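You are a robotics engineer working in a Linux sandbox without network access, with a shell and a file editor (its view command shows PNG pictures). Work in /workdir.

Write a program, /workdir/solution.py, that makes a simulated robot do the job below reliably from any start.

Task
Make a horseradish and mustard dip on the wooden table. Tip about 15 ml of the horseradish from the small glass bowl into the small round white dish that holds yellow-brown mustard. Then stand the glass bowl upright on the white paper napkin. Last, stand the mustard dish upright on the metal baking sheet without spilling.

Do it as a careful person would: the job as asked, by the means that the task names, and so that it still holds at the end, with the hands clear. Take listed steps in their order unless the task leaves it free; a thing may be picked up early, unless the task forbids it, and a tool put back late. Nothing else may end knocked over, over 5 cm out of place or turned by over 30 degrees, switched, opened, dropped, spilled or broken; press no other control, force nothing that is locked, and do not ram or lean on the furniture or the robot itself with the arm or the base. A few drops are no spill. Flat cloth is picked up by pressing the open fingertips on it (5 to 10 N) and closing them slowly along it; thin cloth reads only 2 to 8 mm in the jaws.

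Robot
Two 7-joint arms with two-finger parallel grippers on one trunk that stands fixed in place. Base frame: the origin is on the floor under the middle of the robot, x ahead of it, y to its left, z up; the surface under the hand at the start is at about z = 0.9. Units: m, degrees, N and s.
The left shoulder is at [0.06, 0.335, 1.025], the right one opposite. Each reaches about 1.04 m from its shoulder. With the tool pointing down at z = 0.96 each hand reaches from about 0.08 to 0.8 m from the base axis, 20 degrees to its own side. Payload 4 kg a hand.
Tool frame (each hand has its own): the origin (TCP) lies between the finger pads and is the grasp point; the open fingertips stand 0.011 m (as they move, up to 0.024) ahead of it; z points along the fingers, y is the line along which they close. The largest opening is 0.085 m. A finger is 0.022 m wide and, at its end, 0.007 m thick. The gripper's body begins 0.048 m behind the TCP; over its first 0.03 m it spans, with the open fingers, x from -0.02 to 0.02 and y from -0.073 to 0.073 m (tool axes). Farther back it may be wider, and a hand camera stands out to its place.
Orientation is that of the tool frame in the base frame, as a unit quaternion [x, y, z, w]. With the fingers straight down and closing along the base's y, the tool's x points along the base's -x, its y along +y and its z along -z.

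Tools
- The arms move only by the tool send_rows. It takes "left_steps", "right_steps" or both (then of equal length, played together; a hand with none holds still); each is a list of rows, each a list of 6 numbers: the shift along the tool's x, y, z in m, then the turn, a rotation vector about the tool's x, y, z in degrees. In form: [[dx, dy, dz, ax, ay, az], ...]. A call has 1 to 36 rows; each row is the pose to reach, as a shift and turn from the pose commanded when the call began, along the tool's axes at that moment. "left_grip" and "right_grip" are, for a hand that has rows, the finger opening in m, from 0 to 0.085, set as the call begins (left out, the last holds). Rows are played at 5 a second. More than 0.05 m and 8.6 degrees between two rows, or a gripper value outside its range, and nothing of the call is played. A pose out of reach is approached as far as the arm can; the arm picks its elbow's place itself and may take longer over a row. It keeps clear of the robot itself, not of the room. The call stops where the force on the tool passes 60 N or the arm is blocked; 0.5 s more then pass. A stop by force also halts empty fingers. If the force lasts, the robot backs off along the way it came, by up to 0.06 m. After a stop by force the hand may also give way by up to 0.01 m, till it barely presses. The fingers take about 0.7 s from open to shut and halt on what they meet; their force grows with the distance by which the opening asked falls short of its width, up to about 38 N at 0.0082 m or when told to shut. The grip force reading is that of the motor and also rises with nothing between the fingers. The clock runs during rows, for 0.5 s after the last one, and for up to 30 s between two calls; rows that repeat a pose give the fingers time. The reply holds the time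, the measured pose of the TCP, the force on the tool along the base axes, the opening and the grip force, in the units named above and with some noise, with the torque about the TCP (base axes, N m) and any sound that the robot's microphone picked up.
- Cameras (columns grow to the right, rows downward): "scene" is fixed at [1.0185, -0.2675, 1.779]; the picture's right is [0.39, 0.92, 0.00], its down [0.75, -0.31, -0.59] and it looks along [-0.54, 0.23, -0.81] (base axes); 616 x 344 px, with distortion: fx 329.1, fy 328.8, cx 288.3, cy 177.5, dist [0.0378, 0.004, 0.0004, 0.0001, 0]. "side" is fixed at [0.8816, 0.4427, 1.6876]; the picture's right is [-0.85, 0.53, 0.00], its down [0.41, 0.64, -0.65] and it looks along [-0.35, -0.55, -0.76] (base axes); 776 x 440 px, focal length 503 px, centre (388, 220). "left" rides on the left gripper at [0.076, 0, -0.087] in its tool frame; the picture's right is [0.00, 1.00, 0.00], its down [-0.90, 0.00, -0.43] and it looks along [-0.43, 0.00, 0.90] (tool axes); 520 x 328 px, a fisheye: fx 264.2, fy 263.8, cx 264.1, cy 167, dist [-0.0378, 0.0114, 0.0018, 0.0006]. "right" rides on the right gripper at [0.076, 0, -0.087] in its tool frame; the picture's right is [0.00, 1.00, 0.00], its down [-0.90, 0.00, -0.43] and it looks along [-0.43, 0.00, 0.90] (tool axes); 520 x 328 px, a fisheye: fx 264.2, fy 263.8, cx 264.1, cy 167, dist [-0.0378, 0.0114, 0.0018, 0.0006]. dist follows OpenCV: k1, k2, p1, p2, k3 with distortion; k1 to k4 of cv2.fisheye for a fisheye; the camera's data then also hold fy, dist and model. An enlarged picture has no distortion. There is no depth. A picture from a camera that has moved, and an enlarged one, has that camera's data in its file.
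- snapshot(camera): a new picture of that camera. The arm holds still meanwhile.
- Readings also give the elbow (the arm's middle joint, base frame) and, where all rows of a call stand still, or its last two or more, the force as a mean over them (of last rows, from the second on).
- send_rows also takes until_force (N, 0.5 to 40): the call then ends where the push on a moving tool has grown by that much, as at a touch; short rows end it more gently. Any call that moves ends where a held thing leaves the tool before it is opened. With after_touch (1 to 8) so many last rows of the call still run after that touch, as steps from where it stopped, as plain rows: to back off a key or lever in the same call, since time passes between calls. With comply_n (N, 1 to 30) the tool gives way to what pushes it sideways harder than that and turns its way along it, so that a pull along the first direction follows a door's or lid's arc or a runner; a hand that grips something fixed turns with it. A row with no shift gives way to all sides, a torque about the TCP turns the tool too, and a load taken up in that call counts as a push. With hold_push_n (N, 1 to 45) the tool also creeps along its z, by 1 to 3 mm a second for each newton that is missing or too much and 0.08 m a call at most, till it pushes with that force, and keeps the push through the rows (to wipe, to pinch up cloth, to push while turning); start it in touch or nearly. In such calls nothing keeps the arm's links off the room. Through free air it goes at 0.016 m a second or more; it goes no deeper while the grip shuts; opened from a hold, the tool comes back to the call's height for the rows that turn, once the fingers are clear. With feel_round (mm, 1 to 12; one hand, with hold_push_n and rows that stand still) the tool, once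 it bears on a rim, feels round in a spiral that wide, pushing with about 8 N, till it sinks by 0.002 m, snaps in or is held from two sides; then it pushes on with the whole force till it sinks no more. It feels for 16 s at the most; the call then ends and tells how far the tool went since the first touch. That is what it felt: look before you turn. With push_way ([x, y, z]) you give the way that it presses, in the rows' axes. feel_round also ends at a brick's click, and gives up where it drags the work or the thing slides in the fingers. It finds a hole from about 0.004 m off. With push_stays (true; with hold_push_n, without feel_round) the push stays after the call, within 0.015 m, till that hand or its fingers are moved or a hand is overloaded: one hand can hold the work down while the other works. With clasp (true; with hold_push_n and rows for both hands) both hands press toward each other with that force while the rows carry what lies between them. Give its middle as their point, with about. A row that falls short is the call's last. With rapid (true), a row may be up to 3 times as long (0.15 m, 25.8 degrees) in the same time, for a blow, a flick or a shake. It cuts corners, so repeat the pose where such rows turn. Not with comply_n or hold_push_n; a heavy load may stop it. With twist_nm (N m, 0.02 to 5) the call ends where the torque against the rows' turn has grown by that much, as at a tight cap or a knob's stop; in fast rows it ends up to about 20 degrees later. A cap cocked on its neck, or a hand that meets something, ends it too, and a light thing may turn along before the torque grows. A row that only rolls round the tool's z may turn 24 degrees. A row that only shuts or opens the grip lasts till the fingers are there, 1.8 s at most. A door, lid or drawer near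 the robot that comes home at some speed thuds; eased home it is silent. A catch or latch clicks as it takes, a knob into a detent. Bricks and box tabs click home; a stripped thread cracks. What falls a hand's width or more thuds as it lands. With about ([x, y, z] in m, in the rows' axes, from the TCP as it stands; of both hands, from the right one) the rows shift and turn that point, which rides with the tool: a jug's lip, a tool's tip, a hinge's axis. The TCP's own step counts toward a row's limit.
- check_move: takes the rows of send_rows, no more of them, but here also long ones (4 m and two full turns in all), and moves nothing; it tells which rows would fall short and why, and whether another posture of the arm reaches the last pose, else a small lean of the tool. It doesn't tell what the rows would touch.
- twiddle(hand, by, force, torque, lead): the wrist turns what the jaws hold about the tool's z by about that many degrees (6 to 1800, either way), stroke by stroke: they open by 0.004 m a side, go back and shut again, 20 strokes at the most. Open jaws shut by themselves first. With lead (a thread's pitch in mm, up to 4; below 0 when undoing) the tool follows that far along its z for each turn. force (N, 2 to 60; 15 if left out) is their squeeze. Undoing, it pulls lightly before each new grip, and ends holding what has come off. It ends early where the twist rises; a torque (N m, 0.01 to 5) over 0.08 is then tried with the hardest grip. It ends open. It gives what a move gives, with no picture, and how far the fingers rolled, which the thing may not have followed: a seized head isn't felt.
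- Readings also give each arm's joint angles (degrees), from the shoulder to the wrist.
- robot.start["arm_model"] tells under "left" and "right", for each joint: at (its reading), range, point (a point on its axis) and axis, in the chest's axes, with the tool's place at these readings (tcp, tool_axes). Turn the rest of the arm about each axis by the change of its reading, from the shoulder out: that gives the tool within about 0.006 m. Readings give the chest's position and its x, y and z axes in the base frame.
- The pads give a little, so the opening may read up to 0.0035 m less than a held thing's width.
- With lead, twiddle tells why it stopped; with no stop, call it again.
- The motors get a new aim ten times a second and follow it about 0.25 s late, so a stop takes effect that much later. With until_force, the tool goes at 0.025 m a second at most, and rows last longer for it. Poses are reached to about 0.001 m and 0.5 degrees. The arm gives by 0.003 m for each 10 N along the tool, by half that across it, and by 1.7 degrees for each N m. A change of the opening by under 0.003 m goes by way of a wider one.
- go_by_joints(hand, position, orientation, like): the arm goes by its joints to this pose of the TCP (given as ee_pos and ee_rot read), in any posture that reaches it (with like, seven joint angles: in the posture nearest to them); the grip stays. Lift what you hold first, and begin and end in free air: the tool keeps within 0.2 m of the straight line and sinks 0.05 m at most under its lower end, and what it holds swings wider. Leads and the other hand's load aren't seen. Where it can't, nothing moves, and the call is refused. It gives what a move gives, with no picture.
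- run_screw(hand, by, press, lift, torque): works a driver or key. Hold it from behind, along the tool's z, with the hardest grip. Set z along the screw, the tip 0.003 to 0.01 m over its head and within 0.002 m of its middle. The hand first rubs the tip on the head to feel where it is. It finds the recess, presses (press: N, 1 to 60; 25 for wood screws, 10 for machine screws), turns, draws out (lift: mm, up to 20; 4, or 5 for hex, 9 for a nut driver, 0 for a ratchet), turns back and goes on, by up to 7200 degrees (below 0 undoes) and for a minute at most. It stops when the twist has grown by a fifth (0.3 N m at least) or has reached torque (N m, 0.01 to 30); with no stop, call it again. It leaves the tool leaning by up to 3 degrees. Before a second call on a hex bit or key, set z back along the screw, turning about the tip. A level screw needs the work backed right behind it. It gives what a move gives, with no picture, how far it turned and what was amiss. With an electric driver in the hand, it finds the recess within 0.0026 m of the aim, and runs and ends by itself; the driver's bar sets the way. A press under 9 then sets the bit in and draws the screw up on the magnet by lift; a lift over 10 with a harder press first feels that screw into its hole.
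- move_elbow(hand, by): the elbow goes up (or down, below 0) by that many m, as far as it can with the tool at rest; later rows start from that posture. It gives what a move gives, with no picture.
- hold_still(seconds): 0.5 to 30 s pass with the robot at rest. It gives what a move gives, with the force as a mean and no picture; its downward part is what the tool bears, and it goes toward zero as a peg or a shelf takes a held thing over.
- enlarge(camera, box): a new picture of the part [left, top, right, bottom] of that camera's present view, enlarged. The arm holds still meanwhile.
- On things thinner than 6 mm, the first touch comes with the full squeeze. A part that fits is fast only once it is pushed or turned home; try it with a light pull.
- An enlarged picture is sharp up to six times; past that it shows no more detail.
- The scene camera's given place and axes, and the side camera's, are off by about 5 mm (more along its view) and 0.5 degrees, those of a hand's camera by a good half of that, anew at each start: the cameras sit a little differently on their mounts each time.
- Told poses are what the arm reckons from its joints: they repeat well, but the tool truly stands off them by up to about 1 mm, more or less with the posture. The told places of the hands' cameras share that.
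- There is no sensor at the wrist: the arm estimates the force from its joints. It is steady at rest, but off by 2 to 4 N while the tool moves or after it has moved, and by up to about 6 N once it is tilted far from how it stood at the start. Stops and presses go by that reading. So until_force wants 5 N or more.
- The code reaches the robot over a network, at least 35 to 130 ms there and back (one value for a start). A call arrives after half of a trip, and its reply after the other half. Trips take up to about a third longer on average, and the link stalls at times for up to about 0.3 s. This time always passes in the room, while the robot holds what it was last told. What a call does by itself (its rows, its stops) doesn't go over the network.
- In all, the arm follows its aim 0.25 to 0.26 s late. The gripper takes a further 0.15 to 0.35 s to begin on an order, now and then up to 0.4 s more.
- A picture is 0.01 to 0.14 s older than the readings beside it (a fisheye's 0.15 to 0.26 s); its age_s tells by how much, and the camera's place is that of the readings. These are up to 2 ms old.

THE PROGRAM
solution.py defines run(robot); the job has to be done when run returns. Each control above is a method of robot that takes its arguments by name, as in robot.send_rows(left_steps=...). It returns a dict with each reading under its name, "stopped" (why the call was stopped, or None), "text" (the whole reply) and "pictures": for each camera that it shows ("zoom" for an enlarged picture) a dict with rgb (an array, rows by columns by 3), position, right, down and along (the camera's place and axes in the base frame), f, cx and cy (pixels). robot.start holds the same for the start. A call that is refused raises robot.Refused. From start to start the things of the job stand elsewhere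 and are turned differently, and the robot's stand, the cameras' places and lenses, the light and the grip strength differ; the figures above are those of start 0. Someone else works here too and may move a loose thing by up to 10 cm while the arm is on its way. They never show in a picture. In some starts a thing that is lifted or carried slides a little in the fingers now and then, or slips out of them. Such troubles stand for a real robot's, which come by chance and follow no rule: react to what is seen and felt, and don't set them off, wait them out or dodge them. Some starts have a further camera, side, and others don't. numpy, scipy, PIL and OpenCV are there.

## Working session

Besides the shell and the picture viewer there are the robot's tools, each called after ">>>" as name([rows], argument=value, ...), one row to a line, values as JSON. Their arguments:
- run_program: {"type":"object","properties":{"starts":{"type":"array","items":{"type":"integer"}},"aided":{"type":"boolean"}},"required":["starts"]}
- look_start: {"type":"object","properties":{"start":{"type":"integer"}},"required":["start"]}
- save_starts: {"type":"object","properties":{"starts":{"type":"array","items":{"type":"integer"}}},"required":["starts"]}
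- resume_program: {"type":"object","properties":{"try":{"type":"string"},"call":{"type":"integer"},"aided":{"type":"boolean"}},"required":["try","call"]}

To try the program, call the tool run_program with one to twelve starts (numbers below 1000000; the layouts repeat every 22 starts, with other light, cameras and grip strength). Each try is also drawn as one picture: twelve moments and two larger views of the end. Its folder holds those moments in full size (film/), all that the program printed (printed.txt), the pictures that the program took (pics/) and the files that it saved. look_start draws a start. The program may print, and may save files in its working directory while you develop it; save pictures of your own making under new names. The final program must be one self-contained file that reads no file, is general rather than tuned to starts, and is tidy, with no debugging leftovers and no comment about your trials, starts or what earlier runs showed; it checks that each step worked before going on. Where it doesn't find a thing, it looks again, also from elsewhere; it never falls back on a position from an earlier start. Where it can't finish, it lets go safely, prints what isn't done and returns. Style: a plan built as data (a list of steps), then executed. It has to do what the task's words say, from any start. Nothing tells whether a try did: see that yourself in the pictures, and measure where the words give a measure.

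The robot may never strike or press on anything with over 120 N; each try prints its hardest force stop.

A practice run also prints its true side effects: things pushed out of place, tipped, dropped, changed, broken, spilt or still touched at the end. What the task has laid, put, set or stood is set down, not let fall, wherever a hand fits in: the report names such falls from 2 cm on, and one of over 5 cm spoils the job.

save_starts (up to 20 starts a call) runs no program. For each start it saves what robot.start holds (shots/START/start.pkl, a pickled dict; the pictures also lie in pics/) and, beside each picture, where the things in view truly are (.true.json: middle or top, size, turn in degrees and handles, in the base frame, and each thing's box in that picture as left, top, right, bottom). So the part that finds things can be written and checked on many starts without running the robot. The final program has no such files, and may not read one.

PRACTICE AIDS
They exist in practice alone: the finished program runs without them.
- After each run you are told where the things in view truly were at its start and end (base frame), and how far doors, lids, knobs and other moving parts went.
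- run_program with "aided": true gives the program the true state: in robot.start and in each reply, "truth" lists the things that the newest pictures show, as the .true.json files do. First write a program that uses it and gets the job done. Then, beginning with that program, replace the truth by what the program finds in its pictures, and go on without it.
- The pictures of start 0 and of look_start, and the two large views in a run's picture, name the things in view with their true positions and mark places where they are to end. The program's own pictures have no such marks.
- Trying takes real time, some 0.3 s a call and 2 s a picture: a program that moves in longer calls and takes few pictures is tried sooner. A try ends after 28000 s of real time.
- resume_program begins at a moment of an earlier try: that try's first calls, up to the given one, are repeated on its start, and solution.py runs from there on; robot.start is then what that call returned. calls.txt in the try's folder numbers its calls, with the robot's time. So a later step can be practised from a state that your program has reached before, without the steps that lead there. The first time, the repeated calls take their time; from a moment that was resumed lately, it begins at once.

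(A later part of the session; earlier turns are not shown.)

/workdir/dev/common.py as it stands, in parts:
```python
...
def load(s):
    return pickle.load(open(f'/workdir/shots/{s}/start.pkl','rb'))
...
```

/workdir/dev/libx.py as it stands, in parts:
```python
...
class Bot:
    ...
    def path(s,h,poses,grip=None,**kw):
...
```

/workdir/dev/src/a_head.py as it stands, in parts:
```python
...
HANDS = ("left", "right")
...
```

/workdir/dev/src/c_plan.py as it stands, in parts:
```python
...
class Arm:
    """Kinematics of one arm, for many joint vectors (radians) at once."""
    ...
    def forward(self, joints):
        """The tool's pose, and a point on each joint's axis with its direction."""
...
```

```bash
cd /workdir; cat dev/src/c_plan.py
```

```text
# ---------------------------------------------------------------- the way over the table

TALL = 0.12


def distance_to(xy):
    return np.linalg.norm(GRID - xy, axis=-1)


def outside_of(flat, sighting):
    """How far each cell lies outside the rectangle of a flat thing; below zero inside."""
    local = (GRID - sighting.xy) @ turn("z", sighting.yaw)[:2, :2]
    return np.maximum(np.abs(local[..., 0]) - flat.length / 2, np.abs(local[..., 1]) - flat.width / 2)


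def on_grid(layer, points):
    cells = (points[..., :2] - GRID[0, 0]) / CELL
    return ndimage.map_coordinates(layer, np.moveaxis(cells, -1, 0), order=1, mode="nearest")


class Ground:
    """How high things stand in each cell, what that costs a hand that comes low, and ways round it."""

    STRIDE = 3

    def __init__(self, heights):
        widened = cv2.dilate(heights.astype(np.float32), (ring(-1, 0.03) > 0.5).astype(np.uint8))
        self.heights = cv2.GaussianBlur(widened, (0, 0), 0.015 / CELL)
        toll = (0.02 + cv2.GaussianBlur(widened, (0, 0), 0.035 / CELL)[::self.STRIDE, ::self.STRIDE]) ** 2
        self.nodes = GRID[::self.STRIDE, ::self.STRIDE].reshape(-1, 2)
        index = np.arange(toll.size).reshape(toll.shape)
        a = np.concatenate([index[:-1].ravel(), index[:, :-1].ravel(), index[:-1, :-1].ravel(), index[:-1, 1:].ravel()])
        b = np.concatenate([index[1:].ravel(), index[:, 1:].ravel(), index[1:, 1:].ravel(), index[1:, :-1].ravel()])
        weights = np.linalg.norm(self.nodes[a] - self.nodes[b], axis=1) * (toll.flat[a] + toll.flat[b])
        self.graph = sparse.csr_matrix((weights, (a, b)), shape=(toll.size, toll.size))
        self.trees = {}

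    def route(self, start, end, count):
        """Evenly spaced points from start (left out) to end that keep to the bare table."""
        source, node = (int(np.linalg.norm(self.nodes - xy, axis=1).argmin()) for xy in (start, end))
        if source not in self.trees:
            self.trees[source] = dijkstra(self.graph, directed=False, indices=source, return_predecessors=True)[1]
        chain = [node]
        while chain[-1] != source:
            chain.append(self.trees[source][chain[-1]])
        points = np.vstack([start, ndimage.gaussian_filter1d(self.nodes[chain[::-1]], 2, axis=0)[2:-2], end])
        along = np.r_[0, np.cumsum(np.linalg.norm(np.diff(points, axis=0), axis=1) + 1e-9)]
        at = np.linspace(0, along[-1], count + 1)[1:]
        return np.c_[np.interp(at, along, points[:, 0]), np.interp(at, along, points[:, 1])]

    def intrusion(self, balls, radii):
        """How deep balls reach into what stands on the table, summed over the balls."""
        return np.maximum(TABLE + on_grid(self.heights, balls) + radii - balls[..., 2], 0).sum(-1)


# ---------------------------------------------------------------- the arms

# Balls (x, y, z, radius) in the tool frame that cover the hand, its camera and the wrist.
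HAND_BALLS = np.array([[0, 0.035, -0.055, 0.025], [0, -0.035, -0.055, 0.025], [0, 0, -0.11, 0.045],
                       [0.076, 0, -0.087, 0.03], [0.06, 0, -0.17, 0.04], [0, 0, -0.2, 0.05], [0, 0, -0.31, 0.06]])
FINGERS_DOWN = turn("y", 180)


class Arm:
    """Kinematics of one arm, for many joint vectors (radians) at once."""

    def __init__(self, start, hand):
        model, chest = start["arm_model"][hand], np.array(start["chest position"])
        self.zero, self.limits = np.radians(model["at"]), np.radians(model["range"])
        self.points = np.array(model["point"]) + chest
        self.axes = np.array(model["axis"]) / np.linalg.norm(model["axis"], axis=1, keepdims=True)
        self.tool = shift(*(model["tcp"] + chest))
        self.tool[:3, :3] = Rotation.from_matrix(np.transpose(model["tool_axes"])).as_matrix()

    def forward(self, joints):
        """The tool's pose, and a point on each joint's axis with its direction."""
        pose, points, axes = np.tile(np.eye(4), (len(joints), 1, 1)), [], []
        for point, axis, angle in zip(self.points, self.axes, (joints - self.zero).T):
            points.append(pose[:, :3, :3] @ point + pose[:, :3, 3])
            axes.append(pose[:, :3, :3] @ axis)
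            link = np.tile(np.eye(4), (len(joints), 1, 1))
            link[:, :3, :3] = Rotation.from_rotvec(np.outer(angle, axis)).as_matrix()
            link[:, :3, 3] = point - link[:, :3, :3] @ point
            pose = pose @ link
        return pose @ self.tool, np.stack(points, 1), np.stack(axes, 1)

    def follow(self, joints, paths):
        """Joints, joint places and misses along paths of the tool; the arm moves its joints as little as it can."""
        trace = []
        pose, points, axes = self.forward(joints)
        for goal in np.swapaxes(paths, 0, 1):
            for gain in (0.5, 1.0, 1.0):
                twist = goal[:, :3, :3] @ np.swapaxes(pose[:, :3, :3], 1, 2)
                twist = (twist - np.swapaxes(twist, 1, 2))[:, [2, 0, 1], [1, 2, 0]] / 2
                error = np.c_[goal[:, :3, 3] - pose[:, :3, 3], twist][..., None]
                jacobian = np.concatenate([np.cross(axes, pose[:, None, :3, 3] - points), axes], 2)
                normal = np.swapaxes(jacobian, 1, 2) @ jacobian + 1e-4 * np.eye(6)
                joints = joints + np.clip(gain * (jacobian @ np.linalg.solve(normal, error))[..., 0], -0.4, 0.4)
                pose, points, axes = self.forward(joints)
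            trace.append((joints, points, np.linalg.norm((goal - pose)[:, :3, 3], axis=1)))
        return [np.stack(part, 1) for part in zip(*trace)]

    def balls(self, joints):
        """Balls (x, y, z, radius) that cover the arm and its hand."""
        (pose,), (points,), _ = self.forward(joints[None])
        links = np.concatenate([np.linspace(a, b, 4) for a, b in zip(points[:-1], points[1:])])
        return np.r_[np.c_[links, np.full(len(links), 0.06)], np.c_[apply(pose, HAND_BALLS[:, :3]), HAND_BALLS[:, 3]]]

    def strain(self, joints, moves, ground, others):
        """The cost of each move (about 1 for each tight spot) and the joints at its end."""
        paths, grasps = np.array([move.path for move in moves]), np.array([move.grasp for move in moves])
        joints = np.broadcast_to(joints, (len(moves), 7))
        trace, points, miss = self.follow(joints, paths)
        margin = np.degrees(np.minimum(trace - self.limits[:, 0], self.limits[:, 1] - trace)).min(-1)
        balls = apply(paths, HAND_BALLS[:, :3])
        body = np.concatenate([points[:, :, 3:], balls[:, :, [0, 1, 3, 4]]], 2)
        apart = np.min([np.linalg.norm(body - ball[:3], axis=-1).min(-1) - ball[3] for ball in others[::2]], axis=0)
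        slack = [(margin - 10) / 15,
                 (np.degrees(np.abs(trace[..., 5])) - 15) / 20,
                 (points[:, :, 3, 2] - TABLE - 0.22) / 0.1,
                 (np.linalg.norm(body[..., :2], axis=-1).min(-1) - 0.13) / 0.06,
                 (apart - 0.1) / 0.08,
                 (0.02 - miss) / 0.01]
        travel = np.abs(np.diff(np.concatenate([joints[:, None], trace], 1), axis=1)).sum((1, 2))
        intrusion = ground.intrusion(balls, HAND_BALLS[:, 3])
        intrusion += 2 * ground.intrusion(apply(paths @ np.linalg.inv(grasps)[:, None], [[0, 0, -0.015]]), 0.02)
        detour = [move.way.detour if move.way else 0.0 for move in moves]
        self.dbg=(slack,travel,intrusion)
        return (sum(np.maximum(1 - part.min(1), 0) ** 2 for part in slack) + 0.02 * travel + detour
                + 15 * intrusion.max(1) + 15 * intrusion.mean(1)), trace[:, -1]


# A move: the hand, where the tool sits in the vessel's frame, and the tool's path.
Move = namedtuple("Move", "hand grasp path way", defaults=[None])
Way = namedtuple("Way", "aside yaw swing detour")


def cheapest(arm, joints, first, legs, ground, others, beam=30):
    """The cost and the first move of the cheapest chain: one of `first`, then a move from each leg in turn.

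    A leg takes the move before it and gives the moves that can follow, all with equally long paths.
    """
    chains = [(0.0, joints, move, move) for move in first]
    for leg in (*legs, None):
        costs, ends = arm.strain(np.array([chain[1] for chain in chains]), [chain[3] for chain in chains], ground, others)
        chains = sorted(((chain[0] + cost, end, *chain[2:]) for chain, cost, end in zip(chains, costs, ends)),
                        key=lambda chain: chain[0])[:beam]
        if leg:
            chains = [(*chain[:3], move) for chain in chains for move in leg(chain[3])]
    return chains[0][0], chains[0][2]


# ---------------------------------------------------------------- where the hand goes
# A vessel's frame has its origin in the middle of the rim and z up; the bowl is tipped over its -x side.

CARRY = 0.038
POUR_GAP = 0.014
POUR_BACK = 0.006
TILT_LOOK = 72.0
TILT_MAX = 118.0


def standing(vessel, xy, yaw, lift=0.0):
    return shift(xy[..., 0], xy[..., 1], TABLE + vessel.height + lift) @ turn("z", yaw)


def pinch(vessel, side, lean, skew=0.0):
    """The tool pinching the wall on one side, leaning along the wall, and moved round the rim away from the lip."""
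    deepest = shift(0, side * (vessel.radius - 0.002 - vessel.depth * np.tan(np.radians(vessel.slope))), -vessel.depth)
    return (turn("z", -side * skew) @ deepest @ FINGERS_DOWN @ turn("x", side * vessel.slope) @ turn("y", lean)
            @ shift(0.011 * np.sign(lean), 0, -0.0235))


def backed_off(tool):
    """From where the hand's camera sees the whole vessel that the tool would pinch."""
    return shift(z=0.035) @ tool @ shift(-0.03, 0, -0.06)


def travel(start, end, spin):
    """The empty hand's way, high over the table."""
    top, over = (shift(z=max(TABLE + 0.2 - pose[2, 3], 0)) @ pose for pose in (start, end))
    return np.r_[[top], glide(top, over, 16, spin), [end]]


def spins(start, end):
    """The ways round the vertical that lead from one pose to another."""
    spin = (heading(end) - heading(start)) % 360
    return spin, spin - 360


def carry(vessel, move, xy, spin, ground, lift=CARRY):
    """Levels the vessel and takes it low over the table to a place, turning it about the vertical."""
    held = move.path[-1] @ np.linalg.inv(move.grasp)
    t = np.arange(0, 13) / 12
    route = np.r_[[held[:2, 3]], ground.route(held[:2, 3], xy, 12)]
    return standing(vessel, route, heading(held) + spin * t, np.r_[[CARRY] * 12, lift]) @ move.grasp


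def tipped(xy, yaw, tilt):
    """The bowl tilted with its lip over the dish and its lowest point just clear of the dish's rim."""
    bowl, angle = VESSELS["bowl"], np.radians(tilt)
    profile = (0, 0), (0.003, 0.012), (0.009, 0.03), (bowl.radius - bowl.foot, bowl.height)
    sag = np.max([below * np.cos(angle) - inward * np.sin(angle) for inward, below in profile], axis=0)
    return (standing(VESSELS["dish"], xy, yaw, POUR_GAP + sag) @ shift(POUR_BACK) @ turn("y", -tilt)
            @ shift(bowl.radius - 0.001))


def tilting(xy, way, tilt):
    """The bowl's poses on its way to the dish; it comes in from aside, and round, before the paste starts to move."""
    rest = ramp(np.asarray(tilt, float), TILT_LOOK, 30.0)
    return tipped(xy + rest[..., None] * way.aside, way.yaw - way.swing * ramp(tilt, TILT_LOOK, 0.0), tilt)


def pour_leg(xy, ground, shoulder):
    inward = (shoulder - xy) / np.linalg.norm(shoulder - xy)

    def leg(move):
        yaw = heading(move.path[-1] @ np.linalg.inv(move.grasp))
        for spin, aside in itertools.product(range(-180, 181, 30), (0.0, 0.08, 0.16, 0.24)):
            start = tilting(xy, Way(aside * inward, yaw + spin, 0, 0), 0.0)
            there = carry(VESSELS["bowl"], move, start[:2, 3], spin, ground)
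            for swing in (-60, 0, 60):
                way = Way(aside * inward, yaw + spin + swing, swing, 2 * aside + abs(swing) / 600)
                tilts = tilting(xy, way, np.r_[0:109:18, 90:-1:-18]) @ move.grasp
                yield move._replace(path=np.r_[there, tilts], way=way)
    return leg


def stand_leg(vessel, xy, ground):
    def leg(move):
        for spin in range(-150, 151, 30):
            there = carry(vessel, move, xy, spin, ground)
            down = shift(z=-CARRY) @ there[-1]
            yield move._replace(path=np.r_[there, [down, backed_off(down)]])
    return leg


def pick_moves(hand, tool, vessel, xy, grasps):
    for grasp, spin in itertools.product(grasps, range(-320, 321, 20)):
        closed = standing(vessel, xy, heading(tool) + spin - heading(grasp)) @ grasp
        lifted = shift(z=CARRY) @ closed
        yield Move(hand, grasp, np.r_[travel(tool, backed_off(closed), spin), [lifted, closed, lifted]])


SKEW = 20
def overhead(xy, yaw):
    """The tool's pose from which its camera takes in a baking sheet's worth of table round xy."""
    return shift(*xy, TABLE + 0.28) @ turn("z", yaw) @ shift(0.06) @ FINGERS_DOWN @ turn("y", 10)


def visit_moves(hand, tool, poses):
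    for pose in poses:
        for spin in spins(tool, pose):
            yield Move(hand, np.eye(4), travel(tool, pose, spin))


GRASPS = {"bowl": [pinch(VESSELS["bowl"], side, 40, SKEW) for side in (1, -1)],
          "dish": [pinch(VESSELS["dish"], side, lean) for side in (1, -1) for lean in (0, 30)]}
PARKED = {hand: shift(0.34, side * 0.53, TABLE + 0.24) @ turn("z", side * 110) @ FINGERS_DOWN @ turn("y", 25)
          for hand, side in zip(HANDS, (1, -1))}
```

```bash
cd /workdir; cat dev/src/d_job.py dev/src/x_dev.py; cat dev/common.py dev/sheet.py
```

```text
# ---------------------------------------------------------------- the job

OPENING = 0.024
SEEN = 0.55
RIM_SEEN = 0.25
STRAIN_MAX = 25.0
CARRY_KEYS = 13

Hold = namedtuple("Hold", "name hand grasp")


class Job:
    """The robot, what it knows of the table, and the steps of the plan."""

    def __init__(self, robot):
        self.robot, self.readings = robot, robot.start
        self.arms = {hand: Arm(robot.start, hand) for hand in HANDS}
        self.cameras = list(robot.start["pictures"])
        self.bare = np.zeros(GRID.shape[:2], bool)
        self.places = {}
        self.spots = {"napkin": np.zeros(2)}
        self.parked = {}
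        self.away = set(HANDS)
        self.hold = None
        self.poured = 0.0

    # ---- moving

    def tool(self, hand):
        pose = shift(*self.readings[hand + "_ee_pos"])
        pose[:3, :3] = Rotation.from_quat(self.readings[hand + "_ee_rot"]).as_matrix()
        return pose

    def joints(self, hand):
        return np.radians(self.readings[hand + "_joint angles"])

    def send(self, hand, path, step=0.04, angle=7.5, grip=None, **options):
        """Moves the tool along a path; True if a touch that was asked for ended the move."""
        poses = resample(np.r_[[self.tool(hand)], path], step, angle)
        if grip is not None:
            options[hand + "_grip"] = grip
        for first in range(0, len(poses), 35):
            local = np.linalg.inv(self.tool(hand)) @ poses[first:first + 35]
            rows = np.c_[local[:, :3, 3], Rotation.from_matrix(local[:, :3, :3]).as_rotvec(degrees=True)].tolist()
            self.readings = self.robot.send_rows(**{hand + "_steps": rows + rows[-1:]}, **options)
            stopped = self.readings["stopped"]
            if self.hold and self.readings[self.hold.hand + "_width"] < 0.001:
                self.lose_hold()
            if stopped and "until_force" in options:
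                return True
            if stopped or np.linalg.norm((self.tool(hand) - poses[first:first + 35][-1])[:3, 3]) > 0.015:
                raise Failed(f"the {hand} arm didn't get through: {stopped or 'it fell short'}")
        return False

    def bring(self, path, step=0.02, angle=4.5, **options):
        """Moves the held vessel along a path of its own poses."""
        return self.send(self.hold.hand, np.asarray(path) @ self.hold.grasp, step, angle, **options)

    def grip(self, hand, opening):
        self.readings = self.robot.send_rows(**{hand + "_steps": [[0.0] * 6], hand + "_grip": opening})

    def held_pose(self):
        return self.tool(self.hold.hand) @ np.linalg.inv(self.hold.grasp)

    def lose_hold(self):
        (name, hand, _), xy = self.hold, self.held_pose()[:2, 3]
        self.places[name], self.hold = Sighting(xy, 0.0, 0.0), None
        self.send(hand, [shift(z=0.06) @ self.tool(hand)], step=0.015)
        raise Failed(f"the {name} slipped out of the fingers")

    def ground(self, taken=None):
        """The table as last seen, without the vessel that is to be carried."""
        heights = np.where(self.bare, 0.0, TALL)
        for name, place in self.places.items():
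            if name in VESSELS:
                heights[distance_to(place.xy) < VESSELS[name].radius + 0.02] = 0.0
            elif name == "napkin":
                heights[outside_of(FLATS[name], place) < 0.015] = 0.0
        heights = ndimage.median_filter(heights, 3)
        if "sheet" in self.spots:
            heights[distance_to(self.goal("sheet")) < 0.07] = 0.02
        for name in VESSELS.keys() & self.places.keys() - {taken}:
            heights[distance_to(self.places[name].xy) < VESSELS[name].radius] = VESSELS[name].height + 0.02
        return Ground(heights)

    def choose(self, options, ground):
        """The best first move among the hands; `options` maps a hand to its first moves and the legs after them."""
        found = []
        for hand, (first, *legs) in options.items():
            other, = set(HANDS) - {hand}
            others = self.arms[other].balls(self.parked.get(other, self.joints(other)))
            found.append(cheapest(self.arms[hand], self.joints(hand), first, legs, ground, others))
        cost, move = min(found, key=lambda pair: pair[0])
        if cost > STRAIN_MAX:
            raise Failed("no way for the arm was found")
        for other in self.away - {move.hand} if self.parked else ():
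            self.park(other)
        self.away.add(move.hand)
        return move

    def park(self, hand):
        moves = list(visit_moves(hand, self.tool(hand), [PARKED[hand]]))
        costs, _ = self.arms[hand].strain(self.joints(hand), moves, self.ground(), np.array([[0, 0, 0, 0.0]]))
        self.send(hand, moves[costs.argmin()].path, grip=OPENING)
        self.parked[hand] = self.joints(hand)
        self.away.discard(hand)

    # ---- looking

    def view(self, camera, picture):
        hidden = [self.arms[hand].balls(self.joints(hand)) for hand in HANDS if hand != camera]
        if self.hold:
            hidden.append([[*apply(self.held_pose(), [[0, 0, -0.01]])[0], 0.05]])
        view = View(picture, np.concatenate(hidden))
        self.bare |= view.from_above(np.float32((view.pale < 0.57) & (np.abs(view.tint) < 0.1)), 0.0) > 0.7
        return view

    def look(self, camera):
        return self.view(camera, self.robot.snapshot(camera=camera)["pictures"][camera])

    def sight(self, name, views, reach=0.16):
        """Where the views show a thing, within reach of where it was last seen; None if they don't."""
        allowed = REACHABLE & (distance_to(self.places[name].xy) < reach if name in self.places else True)
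        sighting = spot(views, name, allowed)
        return sighting if sighting.score > SEEN else None

    def find(self, name, views=()):
        """Finds a thing with every camera, and if need be with a free hand's from over several parts of the table."""
        self.places.pop(name, None)
        sighting = self.sight(name, views or [self.look(camera) for camera in self.cameras])
        for xy in itertools.product((0.4, 0.62), (0.0, 0.3, -0.3)):
            if sighting or self.hold:
                break
            hand = self.visit(xy, range(0, 360, 45))
            sighting = self.sight(name, [self.look(hand), self.look("scene")])
        if not sighting:
            raise Failed(f"the {name} wasn't found")
        self.places[name] = sighting

    def visit(self, xy, yaws):
        poses = [overhead(xy, yaw) for yaw in yaws]
        move = self.choose({hand: [visit_moves(hand, self.tool(hand), poses)] for hand in HANDS}, self.ground())
        self.send(move.hand, move.path, grip=OPENING)
        return move.hand

    def measure(self, name, view):
        """Where a hand's camera shows the rim of a standing vessel; None if it doesn't."""
        rough = self.sight(name, [view])
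        fits = [fit_standing(view, VESSELS[name], self.places[name].xy, 0.045)]
        fits += [fit_standing(view, VESSELS[name], rough.xy, 0.024)] if rough else []
        best = max(fits, key=lambda fit: fit.score)
        return best if best.score > RIM_SEEN else None

    def check_hold(self):
        """Looks at the held vessel and takes note of how it now sits in the fingers."""
        name, hand, grasp = self.hold
        view = self.look(hand)
        grasp, match = fit_held(view, VESSELS[name], self.tool(hand), grasp)
        if match > RIM_SEEN:
            pass
        return view

    def goal(self, flat):
        place = self.places[flat]
        return place.xy + turn("z", place.yaw)[:2, :2] @ self.spots[flat]

    def recheck(self, flat, view):
        """Looks whether a flat thing still lies where it did."""
        before = self.places[flat]
        now = self.sight(flat, [view])
        if not now:
            now = self.sight(flat, [view] + [self.look(camera) for camera in self.cameras if camera != self.hold.hand])
            if not now or np.linalg.norm(now.xy - before.xy) < 0.03:
                return
        self.places[flat] = now._replace(yaw=before.yaw + (now.yaw - before.yaw + 90) % 180 - 90)

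    # ---- handling

    def legs(self, hand, name, flat, ground):
        """What the hand has yet to do with a vessel, as legs for the planner."""
        pouring = name == "bowl" and self.poured < ENOUGH
        pour = [pour_leg(self.places["dish"].xy, ground, self.arms[hand].points[1, :2])] if pouring else []
        return pour + [stand_leg(VESSELS[name], self.goal(flat), ground)]

    def next_move(self, flat):
        name, hand, grasp = self.hold
        ground = self.ground(name)
        leg, *legs = self.legs(hand, name, flat, ground)
        return self.choose({hand: [leg(Move(hand, grasp, self.tool(hand)[None])), *legs]}, ground)

    def take(self, name, flat):
        """Pinches a vessel by its wall and lifts it, unless it is held already."""
        if self.hold:
            return
        vessel, ground = VESSELS[name], self.ground(name)
        planned = self.places[name].xy
        move = self.choose({hand: [pick_moves(hand, self.tool(hand), vessel, planned, GRASPS[name]),
                                   *self.legs(hand, name, flat, ground)] for hand in HANDS}, ground)
        hand, yaw = move.hand, heading(move.path[-1] @ np.linalg.inv(move.grasp))
        self.send(hand, move.path[:-3], grip=OPENING)
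        for _ in range(3):
            aimed, seen = self.places[name].xy, self.measure(name, self.look(hand))
            if not seen:
                self.park(hand)
                self.find(name)
                raise Failed(f"the {name} wasn't where it had been seen")
            self.places[name] = seen
            closed = standing(vessel, seen.xy, yaw) @ move.grasp
            if np.linalg.norm(seen.xy - planned) > 0.04:
                raise Failed(f"the {name} has been moved")
            if np.linalg.norm(seen.xy - aimed) < 0.008:
                break
            self.send(hand, [backed_off(closed)])
        self.send(hand, [shift(z=0.04) @ closed, shift(z=vessel.depth + 0.008) @ closed], step=0.02)
        touched = self.send(hand, [closed], step=0.004, until_force=9)
        if not touched or self.tool(hand)[2, 3] < closed[2, 3] + 0.003:
            self.grip(hand, 0.0)
        if not 0.002 < self.readings[hand + "_width"] < 0.012:
            self.release(hand)
            raise Failed(f"the fingers missed the wall of the {name}")
        self.hold = Hold(name, hand, move.grasp)
        self.check_hold()
        self.bring([shift(z=CARRY) @ self.held_pose()], step=0.008)
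        self.check_hold()

    def release(self, hand):
        self.hold = None
        self.grip(hand, OPENING)
        tool = self.tool(hand)
        self.send(hand, [shift(z=0.035) @ tool], step=0.01)
        self.send(hand, [backed_off(tool)])

    def set_down(self, floor):
        """Lowers the held vessel, level, until it stands, and lets go; gives the view of it afterwards."""
        name, hand, _ = self.hold
        xy, yaw = self.held_pose()[:2, 3], heading(self.held_pose())
        self.bring([standing(VESSELS[name], xy, yaw, floor + 0.008)], step=0.008)
        for force in (5, 8):
            self.bring([standing(VESSELS[name], xy, yaw, floor - 0.008)], step=0.0012, until_force=force)
            if self.held_pose()[2, 3] < TABLE + VESSELS[name].height + floor + 0.003:
                break
        self.release(hand)
        self.places[name] = Sighting(xy, 0.0, 0.0)
        return self.look(hand)

    # ---- the steps of the plan

    def survey(self):
        views = [self.view(camera, picture) for camera, picture in self.robot.start["pictures"].items()] if not self.parked else []
        for hand in HANDS:
            self.park(hand)
        views += [self.look(camera) for camera in self.cameras]
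        for name in SCORERS:
            self.find(name, views)

    def pour(self):
        self.take("bowl", "napkin")
        move = self.next_move("napkin")
        hand, way = move.hand, move.way
        self.send(hand, move.path[:CARRY_KEYS], 0.02, 4.5)
        self.check_hold()
        xy = self.places["dish"].xy
        self.bring(tilting(xy, way, np.linspace(0, TILT_LOOK, 13)))
        view = self.check_hold()
        xy = self.aim(view)
        tilt = TILT_LOOK
        while tilt < TILT_MAX and self.poured < ENOUGH:
            tilt += 4 if tilt < 80 else 1
            self.bring([tilting(xy, way, tilt)] , angle=1.0)
            self.poured = self.gauge(self.look(hand), tilt)
        self.bring(tilting(xy, way, np.linspace(tilt, TILT_LOOK, 6)), angle=7)
        self.readings = self.robot.hold_still(seconds=2)
        self.look(hand)
        self.bring(tilting(xy, way, np.linspace(TILT_LOOK, 0, 13)))
        self.check_hold()

    def aim(self, view):
        seen = self.measure("dish", view)
        if seen:
            self.places["dish"] = seen
        return self.places["dish"].xy

    def gauge(self, view, tilt):
        return 15.0 if tilt >= 100 else 0.0

    def find_room(self):
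        """Looks at the sheet from above for the spot that is farthest from its rim and from what lies on it."""
        before = self.places["sheet"]
        view = self.look(self.visit(before.xy, (before.yaw - 90, before.yaw + 90)))
        place = self.sight("sheet", [view])
        if not place or np.linalg.norm(place.xy - before.xy) > 0.04:
            self.find("sheet")
            raise Failed("the sheet wasn't where it had been seen")
        plain = view.from_above(np.float32(np.linalg.norm(view.edges, axis=-1) < 0.4), FLATS["sheet"].floor) > 0.5
        room = ndimage.distance_transform_edt(plain & (outside_of(FLATS["sheet"], place) < -0.015)) * CELL
        cell = np.unravel_index((room - 0.02 * GRID[..., 0]).argmax(), room.shape)
        if room[cell] < VESSELS["dish"].radius:
            raise Failed("no room for the dish was found on the sheet")
        self.places["sheet"] = place
        self.spots["sheet"] = (GRID[cell] - place.xy) @ turn("z", place.yaw)[:2, :2]

    def stand(self, name, flat):
        self.take(name, flat)
        for _ in range(4):
            goal = self.goal(flat)
            move = self.next_move(flat)
            self.send(move.hand, move.path[:CARRY_KEYS], 0.02, 4.5)
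            self.recheck(flat, self.check_hold())
            if np.linalg.norm(self.goal(flat) - goal) < 0.012:
                break
        view = self.set_down(FLATS[flat].floor)
        seen = fit_standing(view, VESSELS[name], self.places[name].xy, 0.03, FLATS[flat].floor)
        self.places[name] = seen
        self.park(move.hand)


ENOUGH = 13.0

Step = namedtuple("Step", "what action arguments")
PLAN = [
    Step("find the bowl, the dish, the napkin and the sheet", Job.survey, ()),
    Step("tip about 15 ml of horseradish into the mustard dish", Job.pour, ()),
    Step("stand the glass bowl on the napkin", Job.stand, ("bowl", "napkin")),
    Step("find a free spot on the baking sheet", Job.find_room, ()),
    Step("stand the mustard dish on the baking sheet", Job.stand, ("dish", "sheet")),
]
ATTEMPTS = 6


def run(robot):
    job = Job(robot)
    for index, step in enumerate(PLAN):
        for _ in range(ATTEMPTS):
            try:
                step.action(job, *step.arguments)
                break
            except (Failed, robot.Refused) as trouble:
                print(f"{step.what}: {trouble}")
        else:
            print("Not done: " + "; ".join(rest.what for rest in PLAN[index:]))
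            return

# ================= development harness
import pickle, time, traceback
_LOG = []
_NM = {'bowl': 'small glass bowl', 'dish': 'mustard dish', 'napkin': 'paper napkin', 'sheet': 'baking sheet'}
_TRUE = {}
np.set_printoptions(precision=4, suppress=True, linewidth=200)
def _truth(rep):
    t = rep.get('truth')
    if isinstance(t, dict): t = t.get('things', t)
    out = {}
    for x in t or []:
        for k, v in _NM.items():
            if x['name'] == v and 'centre' in x: out[k] = x
    _TRUE.update(out)
    return out
def _look(self, camera):
    import inspect
    rep = self.robot.snapshot(camera=camera); t = _truth(rep)
    who = [f.function for f in inspect.stack()[1:4]]
    _LOG.append(dict(cam=camera, pic=rep['pictures'][camera], truth=t, read={k: v for k, v in self.readings.items() if k not in ('pictures', 'truth', 'text', 'arm_model')}, hold=tuple(self.hold) if self.hold else None, who=who,
                     places={k: tuple(v) for k, v in self.places.items()}, poured=self.poured))
    if self.hold and camera == self.hold.hand and self.hold.name in t and who[0] == 'check_hold':
        x = t[self.hold.name]; P = self.held_pose(); c = apply(P, [[0, 0, -VESSELS[self.hold.name].height / 2]])[0]
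        print('   [%d] hold t%.0f w%.4f  true-believed %s tilt true %s believed %.0f' % (len(_LOG) - 1, self.readings['time_s'], self.readings[camera + '_width'], (1000 * P[:3, :3].T @ (np.array(x['centre']) - c)).round(), x['tilt'], np.degrees(np.arccos(min(1, P[2, 2])))))
    return self.view(camera, rep['pictures'][camera])
Job.look = _look
def _err(name, s):
    if s is None: return 'None'
    return 'xy %s yaw %.0f score %.2f' % (s.xy, s.yaw, s.score) + (' err %s' % (1000 * (s.xy - _TRUE[name]['centre'][:2])).round() if name in _TRUE else '')
def _wrap(fn, show):
    old = getattr(Job, fn)
    def new(self, *a, **k):
        t = time.process_time(); r = old(self, *a, **k); print('  t%.0f %s' % (self.readings['time_s'], fn), show(self, r, *a), '(%.1fs)' % (time.process_time() - t)); return r
    setattr(Job, fn, new)
_wrap('sight', lambda s, r, n, v, *a: n + ' x%d ' % len(v) + _err(n, r))
_wrap('measure', lambda s, r, n, v: n + ' ' + _err(n, r))
_wrap('choose', lambda s, r, *a: '%s side %d way %s cost %s' % (r.hand, np.sign(r.grasp[1, 3]), r.way, _COST[-len(a[0]):]))
_wrap('set_down', lambda s, r, *a: '')
_wrap('park', lambda s, r, h: h + str(s.readings[h + '_joint angles']))
_COST = []
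_cheapest = cheapest
def cheapest(*a, **k):
    r = _cheapest(*a, **k); _COST.append(round(float(r[0]), 2)); return r
_fit_held = fit_held
def fit_held(view, vessel, tool, grasp):
    g, m = _fit_held(view, vessel, tool, grasp); d = grasp @ np.linalg.inv(g)
    print('      fit_held match %.2f centre %s rot %s' % (m, (1000 * (apply(d, [[0, 0, -vessel.height / 2]])[0] + [0, 0, vessel.height / 2])).round(1), Rotation.from_matrix(d[:3, :3]).as_rotvec(degrees=True).round(1))); return g, m
_send = Job.send
def _send2(self, hand, path, *a, **k):
    r = _send(self, hand, path, *a, **k)
    if 'until_force' in k: print('   guarded', r, 'dz %.4f' % (self.tool(hand)[2, 3] - path[-1][2, 3]), self.readings[hand + '_ft_force'])
    q = self.joints(hand); L = self.arms[hand].limits; m = np.degrees(np.minimum(q - L[:, 0], L[:, 1] - q))
    if m.min() < 10: print('   near limit', self.readings[hand + '_joint angles'])
    return r
Job.send = _send2
_run = run
def run(robot):
    _truth(robot.start)
    try: _run(robot)
    except Exception: traceback.print_exc(file=__import__('sys').stdout)
    pickle.dump(_LOG, open('log.pkl', 'wb'))
import pickle,json,glob,os,numpy as np,cv2
def load(s):
    return pickle.load(open(f'/workdir/shots/{s}/start.pkl','rb'))
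def truth(s):
    T={}
    for f in glob.glob(f'/workdir/shots/{s}/pics/*.true.json'):
        for t in json.load(open(f))['things']:
            k=t['name']+('_top' if 'top' in t else '')
            T[k]=t
    return T
def save(name,rgb): cv2.imwrite('/workdir/view/'+name,cv2.cvtColor(np.ascontiguousarray(rgb).astype(np.uint8),cv2.COLOR_RGB2BGR))
def grid(ims,n):
    h=max(i.shape[0] for i in ims);w=max(i.shape[1] for i in ims)
    rows=(len(ims)+n-1)//n
    o=np.zeros((rows*h,n*w,3),np.uint8)
    for k,i in enumerate(ims):
        o[(k//n)*h:(k//n)*h+i.shape[0],(k%n)*w:(k%n)*w+i.shape[1]]=i
    return o
import sys,glob
from common import *
d=sys.argv[1]; pat=sys.argv[2] if len(sys.argv)>2 else '*'; n=int(sys.argv[3]) if len(sys.argv)>3 else 4
W=int(sys.argv[4]) if len(sys.argv)>4 else 460
d=sorted(glob.glob(f'/workdir/runs/{d}*'))[-1]
fs=[f for f in sorted(glob.glob(f'{d}/pics/{pat}.png')) if '000_' not in f]
if len(sys.argv)>5: fs=eval('fs['+sys.argv[5]+']')
ims=[]
for f in fs:
    i=cv2.imread(f)[...,::-1]; i=cv2.resize(i,(W,int(W*i.shape[0]/i.shape[1])),interpolation=cv2.INTER_AREA).copy()
    cv2.putText(i,os.path.basename(f)[:-4],(5,16),0,.5,(255,0,255),1); ims.append(i)
save('sheet.png',grid(ims,n)); print(d,len(ims))
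```

View /workdir/start0/pics/000_scene.png

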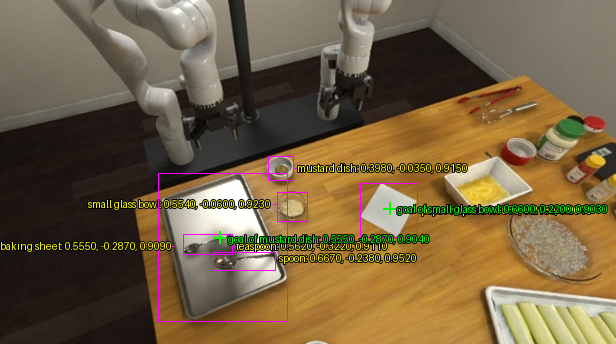

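```bash
cd /workdir; ls runs/012_start22 runs/012_start22/pics | head -80; cat runs/012_start22/printed.txt | head -120; cat dev/tp2.py dev/tj.py dev/lay.py; python - <<'E'
import sys; sys.path.insert(0,'dev')
from common import *
s=load(0)
print(s['arm_model'])
E
```

```text
runs/012_start22:
calls.txt
film
film.png
log.pkl
pics
printed.txt
solution.py

runs/012_start22/pics:
000_left.json
000_left.png
000_right.json
000_right.png
000_scene.json
000_scene.png
000_side.json
000_side.png
004_scene.json
004_scene.png
005_right.json
005_right.png
006_left.json
006_left.png
007_side.json
007_side.png
010_right.json
010_right.png
015_right.json
015_right.png
017_right.json
017_right.png
020_right.json
020_right.png
023_right.json
023_right.png
025_right.json
025_right.png
027_right.json
027_right.png
030_right.json
030_right.png
032_right.json
032_right.png
034_right.json
034_right.png
036_right.json
036_right.png
039_right.json
039_right.png
041_right.json
041_right.png
043_right.json
043_right.png
045_right.json
045_right.png
048_right.json
048_right.png
050_right.json
050_right.png
052_right.json
052_right.png
054_right.json
054_right.png
057_right.json
057_right.png
059_right.json
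059_right.png
061_right.json
061_right.png
063_right.json
063_right.png
066_right.json
066_right.png
068_right.json
068_right.png
070_right.json
070_right.png
072_right.json
072_right.png
  t4 park left[-18.6, 13.9, 47.2, 82.3, -28.1, 105.7, 133.2] (0.0s)
  t9 park right[-16.9, 14.4, 49.7, 82.3, -28.6, 106.2, 133.7] (0.0s)
  t9 sight bowl x8 xy [ 0.556 -0.06 ] yaw 0 score 1.08 err [2. 0.] (1.0s)
  t9 sight dish x8 xy [ 0.396 -0.036] yaw 0 score 1.00 err [-2. -1.] (0.4s)
  t9 sight napkin x8 xy [0.656 0.224] yaw 120 score 0.93 err [-2.  6.] (4.8s)
  t9 sight sheet x8 xy [ 0.56  -0.284] yaw 0 score 0.90 err [4. 3.] (7.8s)
  t9 choose right side -1 way None cost [4.49, 2.43] (6.7s)
  t35 sight bowl x1 xy [ 0.556 -0.056] yaw 0 score 1.08 err [2. 4.] (0.1s)
  t35 measure bowl xy [ 0.5547 -0.0587] yaw 0 score 0.66 err [1. 1.] (0.2s)
   guarded False dz -0.0003 [1.1, 0.6, 3.8]
   [5] hold t41 w0.0061  true-believed [ 0. -1. -0.] tilt true 1 believed 0
      fit_held match 0.57 centre [-4.  -0.9 -3. ] rot [ 1.2 -3.3 -0.6]
   [6] hold t43 w0.0061  true-believed [-0. -2. -1.] tilt true 1 believed 0
      fit_held match 0.50 centre [-4.4 -0.7 -4.7] rot [ 1.8 -4.9 -0.9]
  t43 choose right side -1 way Way(aside=array([-0., -0.]), yaw=np.float64(290.001273149213), swing=60, detour=0.1) cost [12.31] (0.4s)
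   near limit [-119.8, 6.3, -146.9, 140.2, -62.7, 19.2, 103.5]
   [7] hold t49 w0.0061  true-believed [-0. -1. -0.] tilt true 1 believed 0
      fit_held match 0.49 centre [-3.7 -0.7 -3.8] rot [ 1.1 -3.1 -0.6]
   [8] hold t54 w0.0061  true-believed [-0. -1. -1.] tilt true 73 believed 72
      fit_held match 0.52 centre [-3.5 -0.7 -3.2] rot [ 0.8 -2.2 -0.4]
  t54 sight dish x1 xy [ 0.392 -0.032] yaw 0 score 0.77 err [-6.  3.] (0.0s)
  t54 measure dish xy [ 0.3959 -0.033 ] yaw 0 score 0.66 err [-2.  2.] (0.1s)
   near limit [-108.1, 7.8, -138.4, 139.0, -54.7, 16.8, 93.9]
   [32] hold t99 w0.0061  true-believed [-1. -2. -1.] tilt true 1 believed 0
      fit_held match 0.40 centre [-4.4 -0.8 -4. ] rot [ 2.  -5.5 -1. ]
  t99 choose right side -1 way None cost [3.14] (0.0s)
   [33] hold t105 w0.0061  true-believed [ 0. -2. -0.] tilt true 0 believed 0
      fit_held match 0.48 centre [-4.5 -0.8 -4.5] rot [ 2.3 -6.2 -1.2]
  t105 sight napkin x1 None (0.6s)
  t105 sight napkin x4 xy [0.66  0.224] yaw 120 score 0.93 err [2. 6.] (2.4s)
   guarded True dz 0.0085 [0.9, -0.5, 3.1]
  t118 set_down  (0.1s)
stand the glass bowl on the napkin: the right arm didn't get through: it fell short
stand the glass bowl on the napkin: the right arm didn't get through: it fell short
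stand the glass bowl on the napkin: the right arm didn't get through: it fell short
stand the glass bowl on the napkin: the right arm didn't get through: it fell short
stand the glass bowl on the napkin: the right arm didn't get through: it fell short
stand the glass bowl on the napkin: the right arm didn't get through: it fell short
Not done: stand the glass bowl on the napkin; find a free spot on the baking sheet; stand the mustard dish on the baking sheet
import sys,time
from common import *
exec(''.join(open(f'src/{n}.py').read() for n in ('a_head','b_vision','c_plan')))
np.set_printoptions(linewidth=200,suppress=True,precision=2)
def pose(st,h):
    p=shift(*st[h+'_ee_pos']); p[:3,:3]=Rotation.from_quat(st[h+'_ee_rot']).as_matrix(); return p
st=load(0); T=truth(0); B=np.array(T['small glass bowl']['centre'][:2]); D=np.array(T['mustard dish']['centre'][:2])
g=Ground(np.zeros(GRID.shape[:2])); h='left'; arm=Arm(st,h); q=np.radians([st[h+'_joint angles']])
for skew in (0,25):
    G=pinch(VESSELS['bowl'],-1,40,skew); tool=pose(st,h); spin=215+heading(G)
    closed=standing(VESSELS['bowl'],B,heading(tool)+spin-heading(G))@G; lifted=shift(z=CARRY)@closed
    m=Move(h,G,np.r_[travel(tool,backed_off(closed),spin),[lifted,closed,lifted]])
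    m2=list(pour_leg(D,g)(m))[9]
    tr,P,miss=arm.follow(q,np.r_[m.path,m2.path][None])
    print(skew,heading(G)); print(np.c_[np.degrees(tr[0]).round(),miss[0]*1000,P[0,:,3,2],np.linalg.norm(P[0,:,3:,:2],axis=-1).min(-1)][[0,8,17,19,26,33,34,35,36,37,38,39,40,41,42,43,44]])
from common import *
exec(''.join(open(f'src/{n}.py').read() for n in ('a_head','b_vision','c_plan')))
np.set_printoptions(linewidth=200,suppress=True,precision=1)
L=pickle.load(open('../runs/012_start22/log.pkl','rb')); st=load(22); h='right'; arm=Arm(st,h)
def pose(st,h):
    p=shift(*st[h+'_ee_pos']); p[:3,:3]=Rotation.from_quat(st[h+'_ee_rot']).as_matrix(); return p
for i in (0,4,5,6,7,8,20,31,32,33,37): print(i,L[i]['who'][0],L[i]['read'][h+'_joint angles'],L[i]['read'][h+'_elbow'],heading(pose(L[i]['read'],h)).round())
a,b=L[0]['read'],L[4]['read']
for sp in spins(pose(a,h),pose(b,h)):
    path=travel(pose(a,h),pose(b,h),sp)
    for P in (path,resample(np.r_[[pose(a,h)],path],0.01,2)):
        tr,_,_=arm.follow(np.radians([a[h+'_joint angles']]),P[None]); print(sp,np.degrees(tr[0,-1]))
    print(np.degrees(tr[0,::8]))
from common import *
for s in range(22):
    T=truth(s); st=load(s)
    f=lambda n:np.round(T[n]['centre'][:2],3) if n in T else None
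    print(s,'B',f('small glass bowl'),'D',f('mustard dish'),'N',f('paper napkin'),T['paper napkin'].get('yaw'),'S',f('baking sheet'),'L',np.round(st['left_ee_pos'],2),'R',np.round(st['right_ee_pos'],2),'cam',np.round(st['pictures']['scene']['position'],2))
print(truth(0))
{'left': {'at': [2.99, 17.65, -34.2, 70.9, 9.91, 94.31, 144.77], 'range': [[-175.0, 175.0], [-126.0, 126.0], [-175.0, 175.0], [2.0, 145.0], [-175.0, 175.0], [-117.0, 117.0], [-175.0, 175.0]], 'point': [[0.06, 0.33, -0.1284], [0.0603, 0.3354, 0.0], [0.1243, 0.3384, 0.2005], [0.1843, 0.33, 0.402], [0.3505, 0.2052, 0.4187], [0.4368, 0.1441, 0.4266], [0.4367, 0.1442, 0.2592]], 'axis': [[0.0, 0.0, -1.0], [0.0522, 0.9986, 0.0], [0.3028, -0.0158, 0.9529], [0.5781, 0.798, -0.1704], [0.8151, -0.5745, 0.0748], [0.5761, 0.8174, 0.0012], [0.0005, 0.0012, -1.0]], 'slides': [False, False, False, False, False, False, False], 'tcp': [0.4368, 0.1444, 0.1171], 'tool_axes': [[-1.0, -0.0009, -0.0005], [-0.0009, 1.0, 0.0012], [0.0005, 0.0012, -1.0]]}, 'right': {'at': [-30.23, 16.05, -65.87, 79.69, 14.58, 93.39, 146.14], 'range': [[-175.0, 175.0], [-126.0, 126.0], [-175.0, 175.0], [2.0, 145.0], [-175.0, 175.0], [-117.0, 117.0], [-175.0, 175.0]], 'point': [[0.06, -0.33, -0.1284], [0.0573, -0.3346, 0.0], [0.1043, -0.3694, 0.2022], [0.1511, -0.3936, 0.406], [0.3203, -0.2726, 0.4203], [0.4079, -0.2135, 0.4267], [0.408, -0.2131, 0.2593]], 'axis': [[0.0, 0.0, 1.0], [0.5034, 0.864, 0.0], [-0.2388, 0.1391, -0.961], [-0.5521, 0.7947, 0.2523], [-0.8287, -0.5564, -0.0609], [-0.5574, 0.8302, 0.001], [-0.001, -0.0019, 1.0]], 'slides': [False, False, False, False, False, False, False], 'tcp': [0.4081, -0.2128, 0.1172], 'tool_axes': [[-1.0, -0.0004, -0.001], [-0.0004, 1.0, 0.0019], [0.001, 0.0019, -1.0]]}}
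```

```bash
cd /workdir/dev; cat > t4.py <<'E'
from common import *
exec(''.join(open(f'src/{n}.py').read() for n in ('a_head','b_vision','c_plan')))
np.set_printoptions(linewidth=200,suppress=True,precision=3)
for s in (0,5):
  st=load(s)
  for h in HANDS:
    arm=Arm(st,h); p,pts,ax=arm.forward(np.zeros((1,7))); print(h); print(p[0]); print(np.c_[pts[0],ax[0]])
print([ (s,load(s)['chest position'],load(s)['chest axes']) for s in range(0,22,4)])
E
python t4.py; python lay.py | cut -c1-200
```

```text
left
[[-1.    -0.    -0.     0.06 ]
 [ 0.    -1.    -0.     0.329]
 [-0.    -0.     1.     2.07 ]
 [ 0.     0.     0.     1.   ]]
[[ 0.06   0.33   0.896  0.     0.    -1.   ]
 [ 0.06   0.336  1.025  0.     1.     0.   ]
 [ 0.06   0.342  1.235  0.     0.     1.   ]
 [ 0.06   0.335  1.446  0.     1.     0.   ]
 [ 0.06   0.329  1.654  0.    -0.     1.   ]
 [ 0.06   0.329  1.76   0.     1.     0.   ]
 [ 0.06   0.329  1.927 -0.    -0.     1.   ]]
right
[[-1.     0.    -0.     0.06 ]
 [-0.    -1.    -0.    -0.329]
 [-0.    -0.     1.     2.069]
 [ 0.     0.     0.     1.   ]]
[[ 0.06  -0.33   0.896  0.     0.     1.   ]
 [ 0.06  -0.335  1.025 -0.     1.     0.   ]
 [ 0.06  -0.342  1.235  0.    -0.    -1.   ]
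 [ 0.06  -0.335  1.446 -0.     1.     0.   ]
 [ 0.06  -0.329  1.654  0.     0.    -1.   ]
 [ 0.06  -0.329  1.76  -0.     1.     0.   ]
 [ 0.06  -0.329  1.927  0.     0.    -1.   ]]
left
[[-1.    -0.     0.     0.06 ]
 [ 0.    -1.     0.     0.329]
 [ 0.     0.     1.     2.07 ]
 [ 0.     0.     0.     1.   ]]
[[ 0.06   0.33   0.896  0.     0.    -1.   ]
 [ 0.06   0.335  1.025  0.     1.     0.   ]
 [ 0.06   0.342  1.235  0.     0.     1.   ]
 [ 0.06   0.335  1.446  0.     1.    -0.   ]
 [ 0.06   0.329  1.654  0.     0.     1.   ]
 [ 0.06   0.329  1.76   0.     1.    -0.   ]
 [ 0.06   0.329  1.927  0.     0.     1.   ]]
right
[[-1.    -0.     0.     0.06 ]
 [ 0.    -1.    -0.    -0.329]
 [ 0.    -0.     1.     2.07 ]
 [ 0.     0.     0.     1.   ]]
[[ 0.06  -0.33   0.896  0.     0.     1.   ]
 [ 0.06  -0.335  1.025  0.     1.     0.   ]
 [ 0.06  -0.342  1.235 -0.    -0.    -1.   ]
 [ 0.06  -0.335  1.446  0.     1.     0.   ]
 [ 0.06  -0.329  1.654 -0.     0.    -1.   ]
 [ 0.06  -0.329  1.76   0.     1.     0.   ]
 [ 0.06  -0.329  1.928 -0.     0.    -1.   ]]
[(0, [-0.0001, 0.0001, 1.0249], [[1.0, 0.0, 0.0], [0.0, 1.0, 0.0], [0.0, 0.0, 1.0]]), (4, [0.0, 0.0002, 1.0249], [[1.0, -0.0002, 0.0], [0.0002, 1.0, 0.0], [0.0, 0.0, 1.0]]), (8, [-0.0001, 0.0001, 1.0247], [[1.0, -0.0002, 0.0], [0.0002, 1.0, 0.0], [0.0, 0.0, 1.0]]), (12, [0.0001, 0.0001, 1.0249], [[1.0, -0.0002, 0.0], [0.0002, 1.0, 0.0], [0.0, 0.0, 1.0]]), (16, [-0.0, -0.0001, 1.0248], [[1.0, -0.0002, 0.0], [0.0002, 1.0, 0.0], [0.0, 0.0, 1.0]]), (20, [0.0, -0.0, 1.0249], [[1.0, -0.0002, 0.0], [0.0002, 1.0, 0.0], [0.0, 0.0, 1.0]])]
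0 B [ 0.554 -0.06 ] D [ 0.398 -0.035] N [0.658 0.218] None S [ 0.555 -0.287] L [0.44 0.14 1.14] R [ 0.41 -0.21  1.14] cam [ 1.02 -0.27  1.78]
1 B [0.701 0.089] D [ 0.63  -0.045] N [0.658 0.268] None S [ 0.555 -0.277] L [0.35 0.14 1.21] R [ 0.4  -0.23  1.17] cam [0.76 0.39 1.81]
2 B [0.383 0.275] D [ 0.374 -0.083] N [0.658 0.168] None S [ 0.555 -0.279] L [0.36 0.12 1.17] R [ 0.32 -0.2   1.22] cam [ 0.74 -0.78  1.6 ]
3 B [0.719 0.056] D [0.424 0.131] N [0.658 0.268] None S [ 0.555 -0.318] L [0.41 0.21 1.14] R [ 0.35 -0.13  1.17] cam [0.95 0.21 1.83]
4 B [0.373 0.072] D [0.715 0.097] N [0.658 0.268] None S [ 0.555 -0.163] L [0.43 0.17 1.14] R [ 0.41 -0.2   1.14] cam [1.14 0.04 1.65]
5 B [0.453 0.092] D [0.609 0.086] N [0.658 0.268] None S [ 0.555 -0.282] L [0.42 0.19 1.14] R [ 0.41 -0.2   1.14] cam [ 1.12 -0.1   1.73]
6 B [ 0.336 -0.013] D [0.442 0.181] N [0.608 0.218] None S [ 0.505 -0.292] L [0.4  0.22 1.14] R [ 0.44 -0.14  1.14] cam [0.72 0.66 1.53]
7 B [0.425 0.336] D [0.482 0.005] N [0.658 0.218] None S [ 0.555 -0.208] L [0.35 0.13 1.21] R [ 0.43 -0.17  1.14] cam [0.93 0.39 1.81]
8 B [ 0.462 -0.074] D [0.659 0.063] N [0.708 0.218] None S [ 0.605 -0.276] L [0.37 0.09 1.17] R [ 0.41 -0.22  1.17] cam [ 1.25 -0.15  1.6 ]
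9 B [0.533 0.273] D [0.629 0.053] N [0.708 0.218] None S [ 0.52  -0.177] L [0.41 0.21 1.14] R [ 0.37 -0.09  1.18] cam [0.71 0.57 1.72]
10 B [0.528 0.147] D [0.403 0.072] N [0.708 0.218] None S [ 0.531 -0.178] L [0.42 0.19 1.14] R [ 0.34 -0.16  1.17] cam [ 1.28 -0.65  1.73]
11 B [0.524 0.427] D [0.552 0.27 ] N [0.708 0.218] None S [ 0.54  -0.178] L [0.37 0.28 1.2 ] R [ 0.37 -0.06  1.14] cam [1.19 0.4  1.65]
12 B [ 0.577 -0.1  ] D [ 0.764 -0.013] N [0.708 0.168] None S None L [0.37 0.08 1.14] R [ 0.31 -0.21  1.23] cam [0.62 0.44 1.74]
13 B [0.5   0.442] D [0.668 0.072] N [0.708 0.268] None S [ 0.537 -0.128] L [0.38 0.26 1.14] R [ 0.37 -0.06  1.17] cam [ 0.88 -0.4   1.74]
14 B [0.457 0.034] D [ 0.708 -0.073] N [0.708 0.168] None S [ 0.605 -0.358] L [0.36 0.09 1.14] R [ 0.37 -0.27  1.14] cam [ 0.95 -1.12  1.77]
15 B [0.534 0.341] D [0.492 0.079] N [0.708 0.168] None S [ 0.519 -0.229] L [0.41 0.21 1.14] R [ 0.43 -0.17  1.14] cam [0.97 0.47 1.73]
16 B [0.37  0.276] D [0.398 0.028] N [0.608 0.218] None S [ 0.45  -0.178] L [0.34 0.15 1.21] R [ 0.34 -0.15  1.19] cam [ 0.98 -0.89  1.68]
17 B [0.584 0.026] D [ 0.638 -0.149] N [0.658 0.218] None S [ 0.555 -0.364] L [0.36 0.11 1.14] R [ 0.38 -0.27  1.14] cam [ 1.17 -0.53  1.57]
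18 B [0.364 0.203] D [ 0.712 -0.08 ] N [0.658 0.218] None S [ 0.555 -0.337] L [0.36 0.12 1.18] R [ 0.38 -0.25  1.17] cam [0.73 0.54 1.73]
19 B [0.459 0.06 ] D [0.564 0.021] N [0.608 0.218] None S [ 0.505 -0.208] L [0.36 0.11 1.21] R [ 0.4  -0.22  1.14] cam [ 0.92 -0.45  1.68]
20 B [0.475 0.275] D [0.51  0.033] N [0.658 0.268] None S [ 0.555 -0.191] L [0.33 0.19 1.21] R [ 0.36 -0.12  1.18] cam [1.11 0.14 1.72]
21 B [0.328 0.38 ] D [ 0.645 -0.002] N [0.608 0.218] None S [ 0.505 -0.214] L [0.4  0.22 1.14] R [ 0.36 -0.1   1.17] cam [ 1.15 -0.1   1.67]
{'small glass bowl': {'name': 'small glass bowl', 'centre': [0.554, -0.06, 0.923], 'size': [0.09, 0.09, 0.046], 'yaw': 130.0, 'tilt': 0, 'foot_top_z': [0.9, 0.946], 'box': [95, 170, 153, 230]}, 'musta
```

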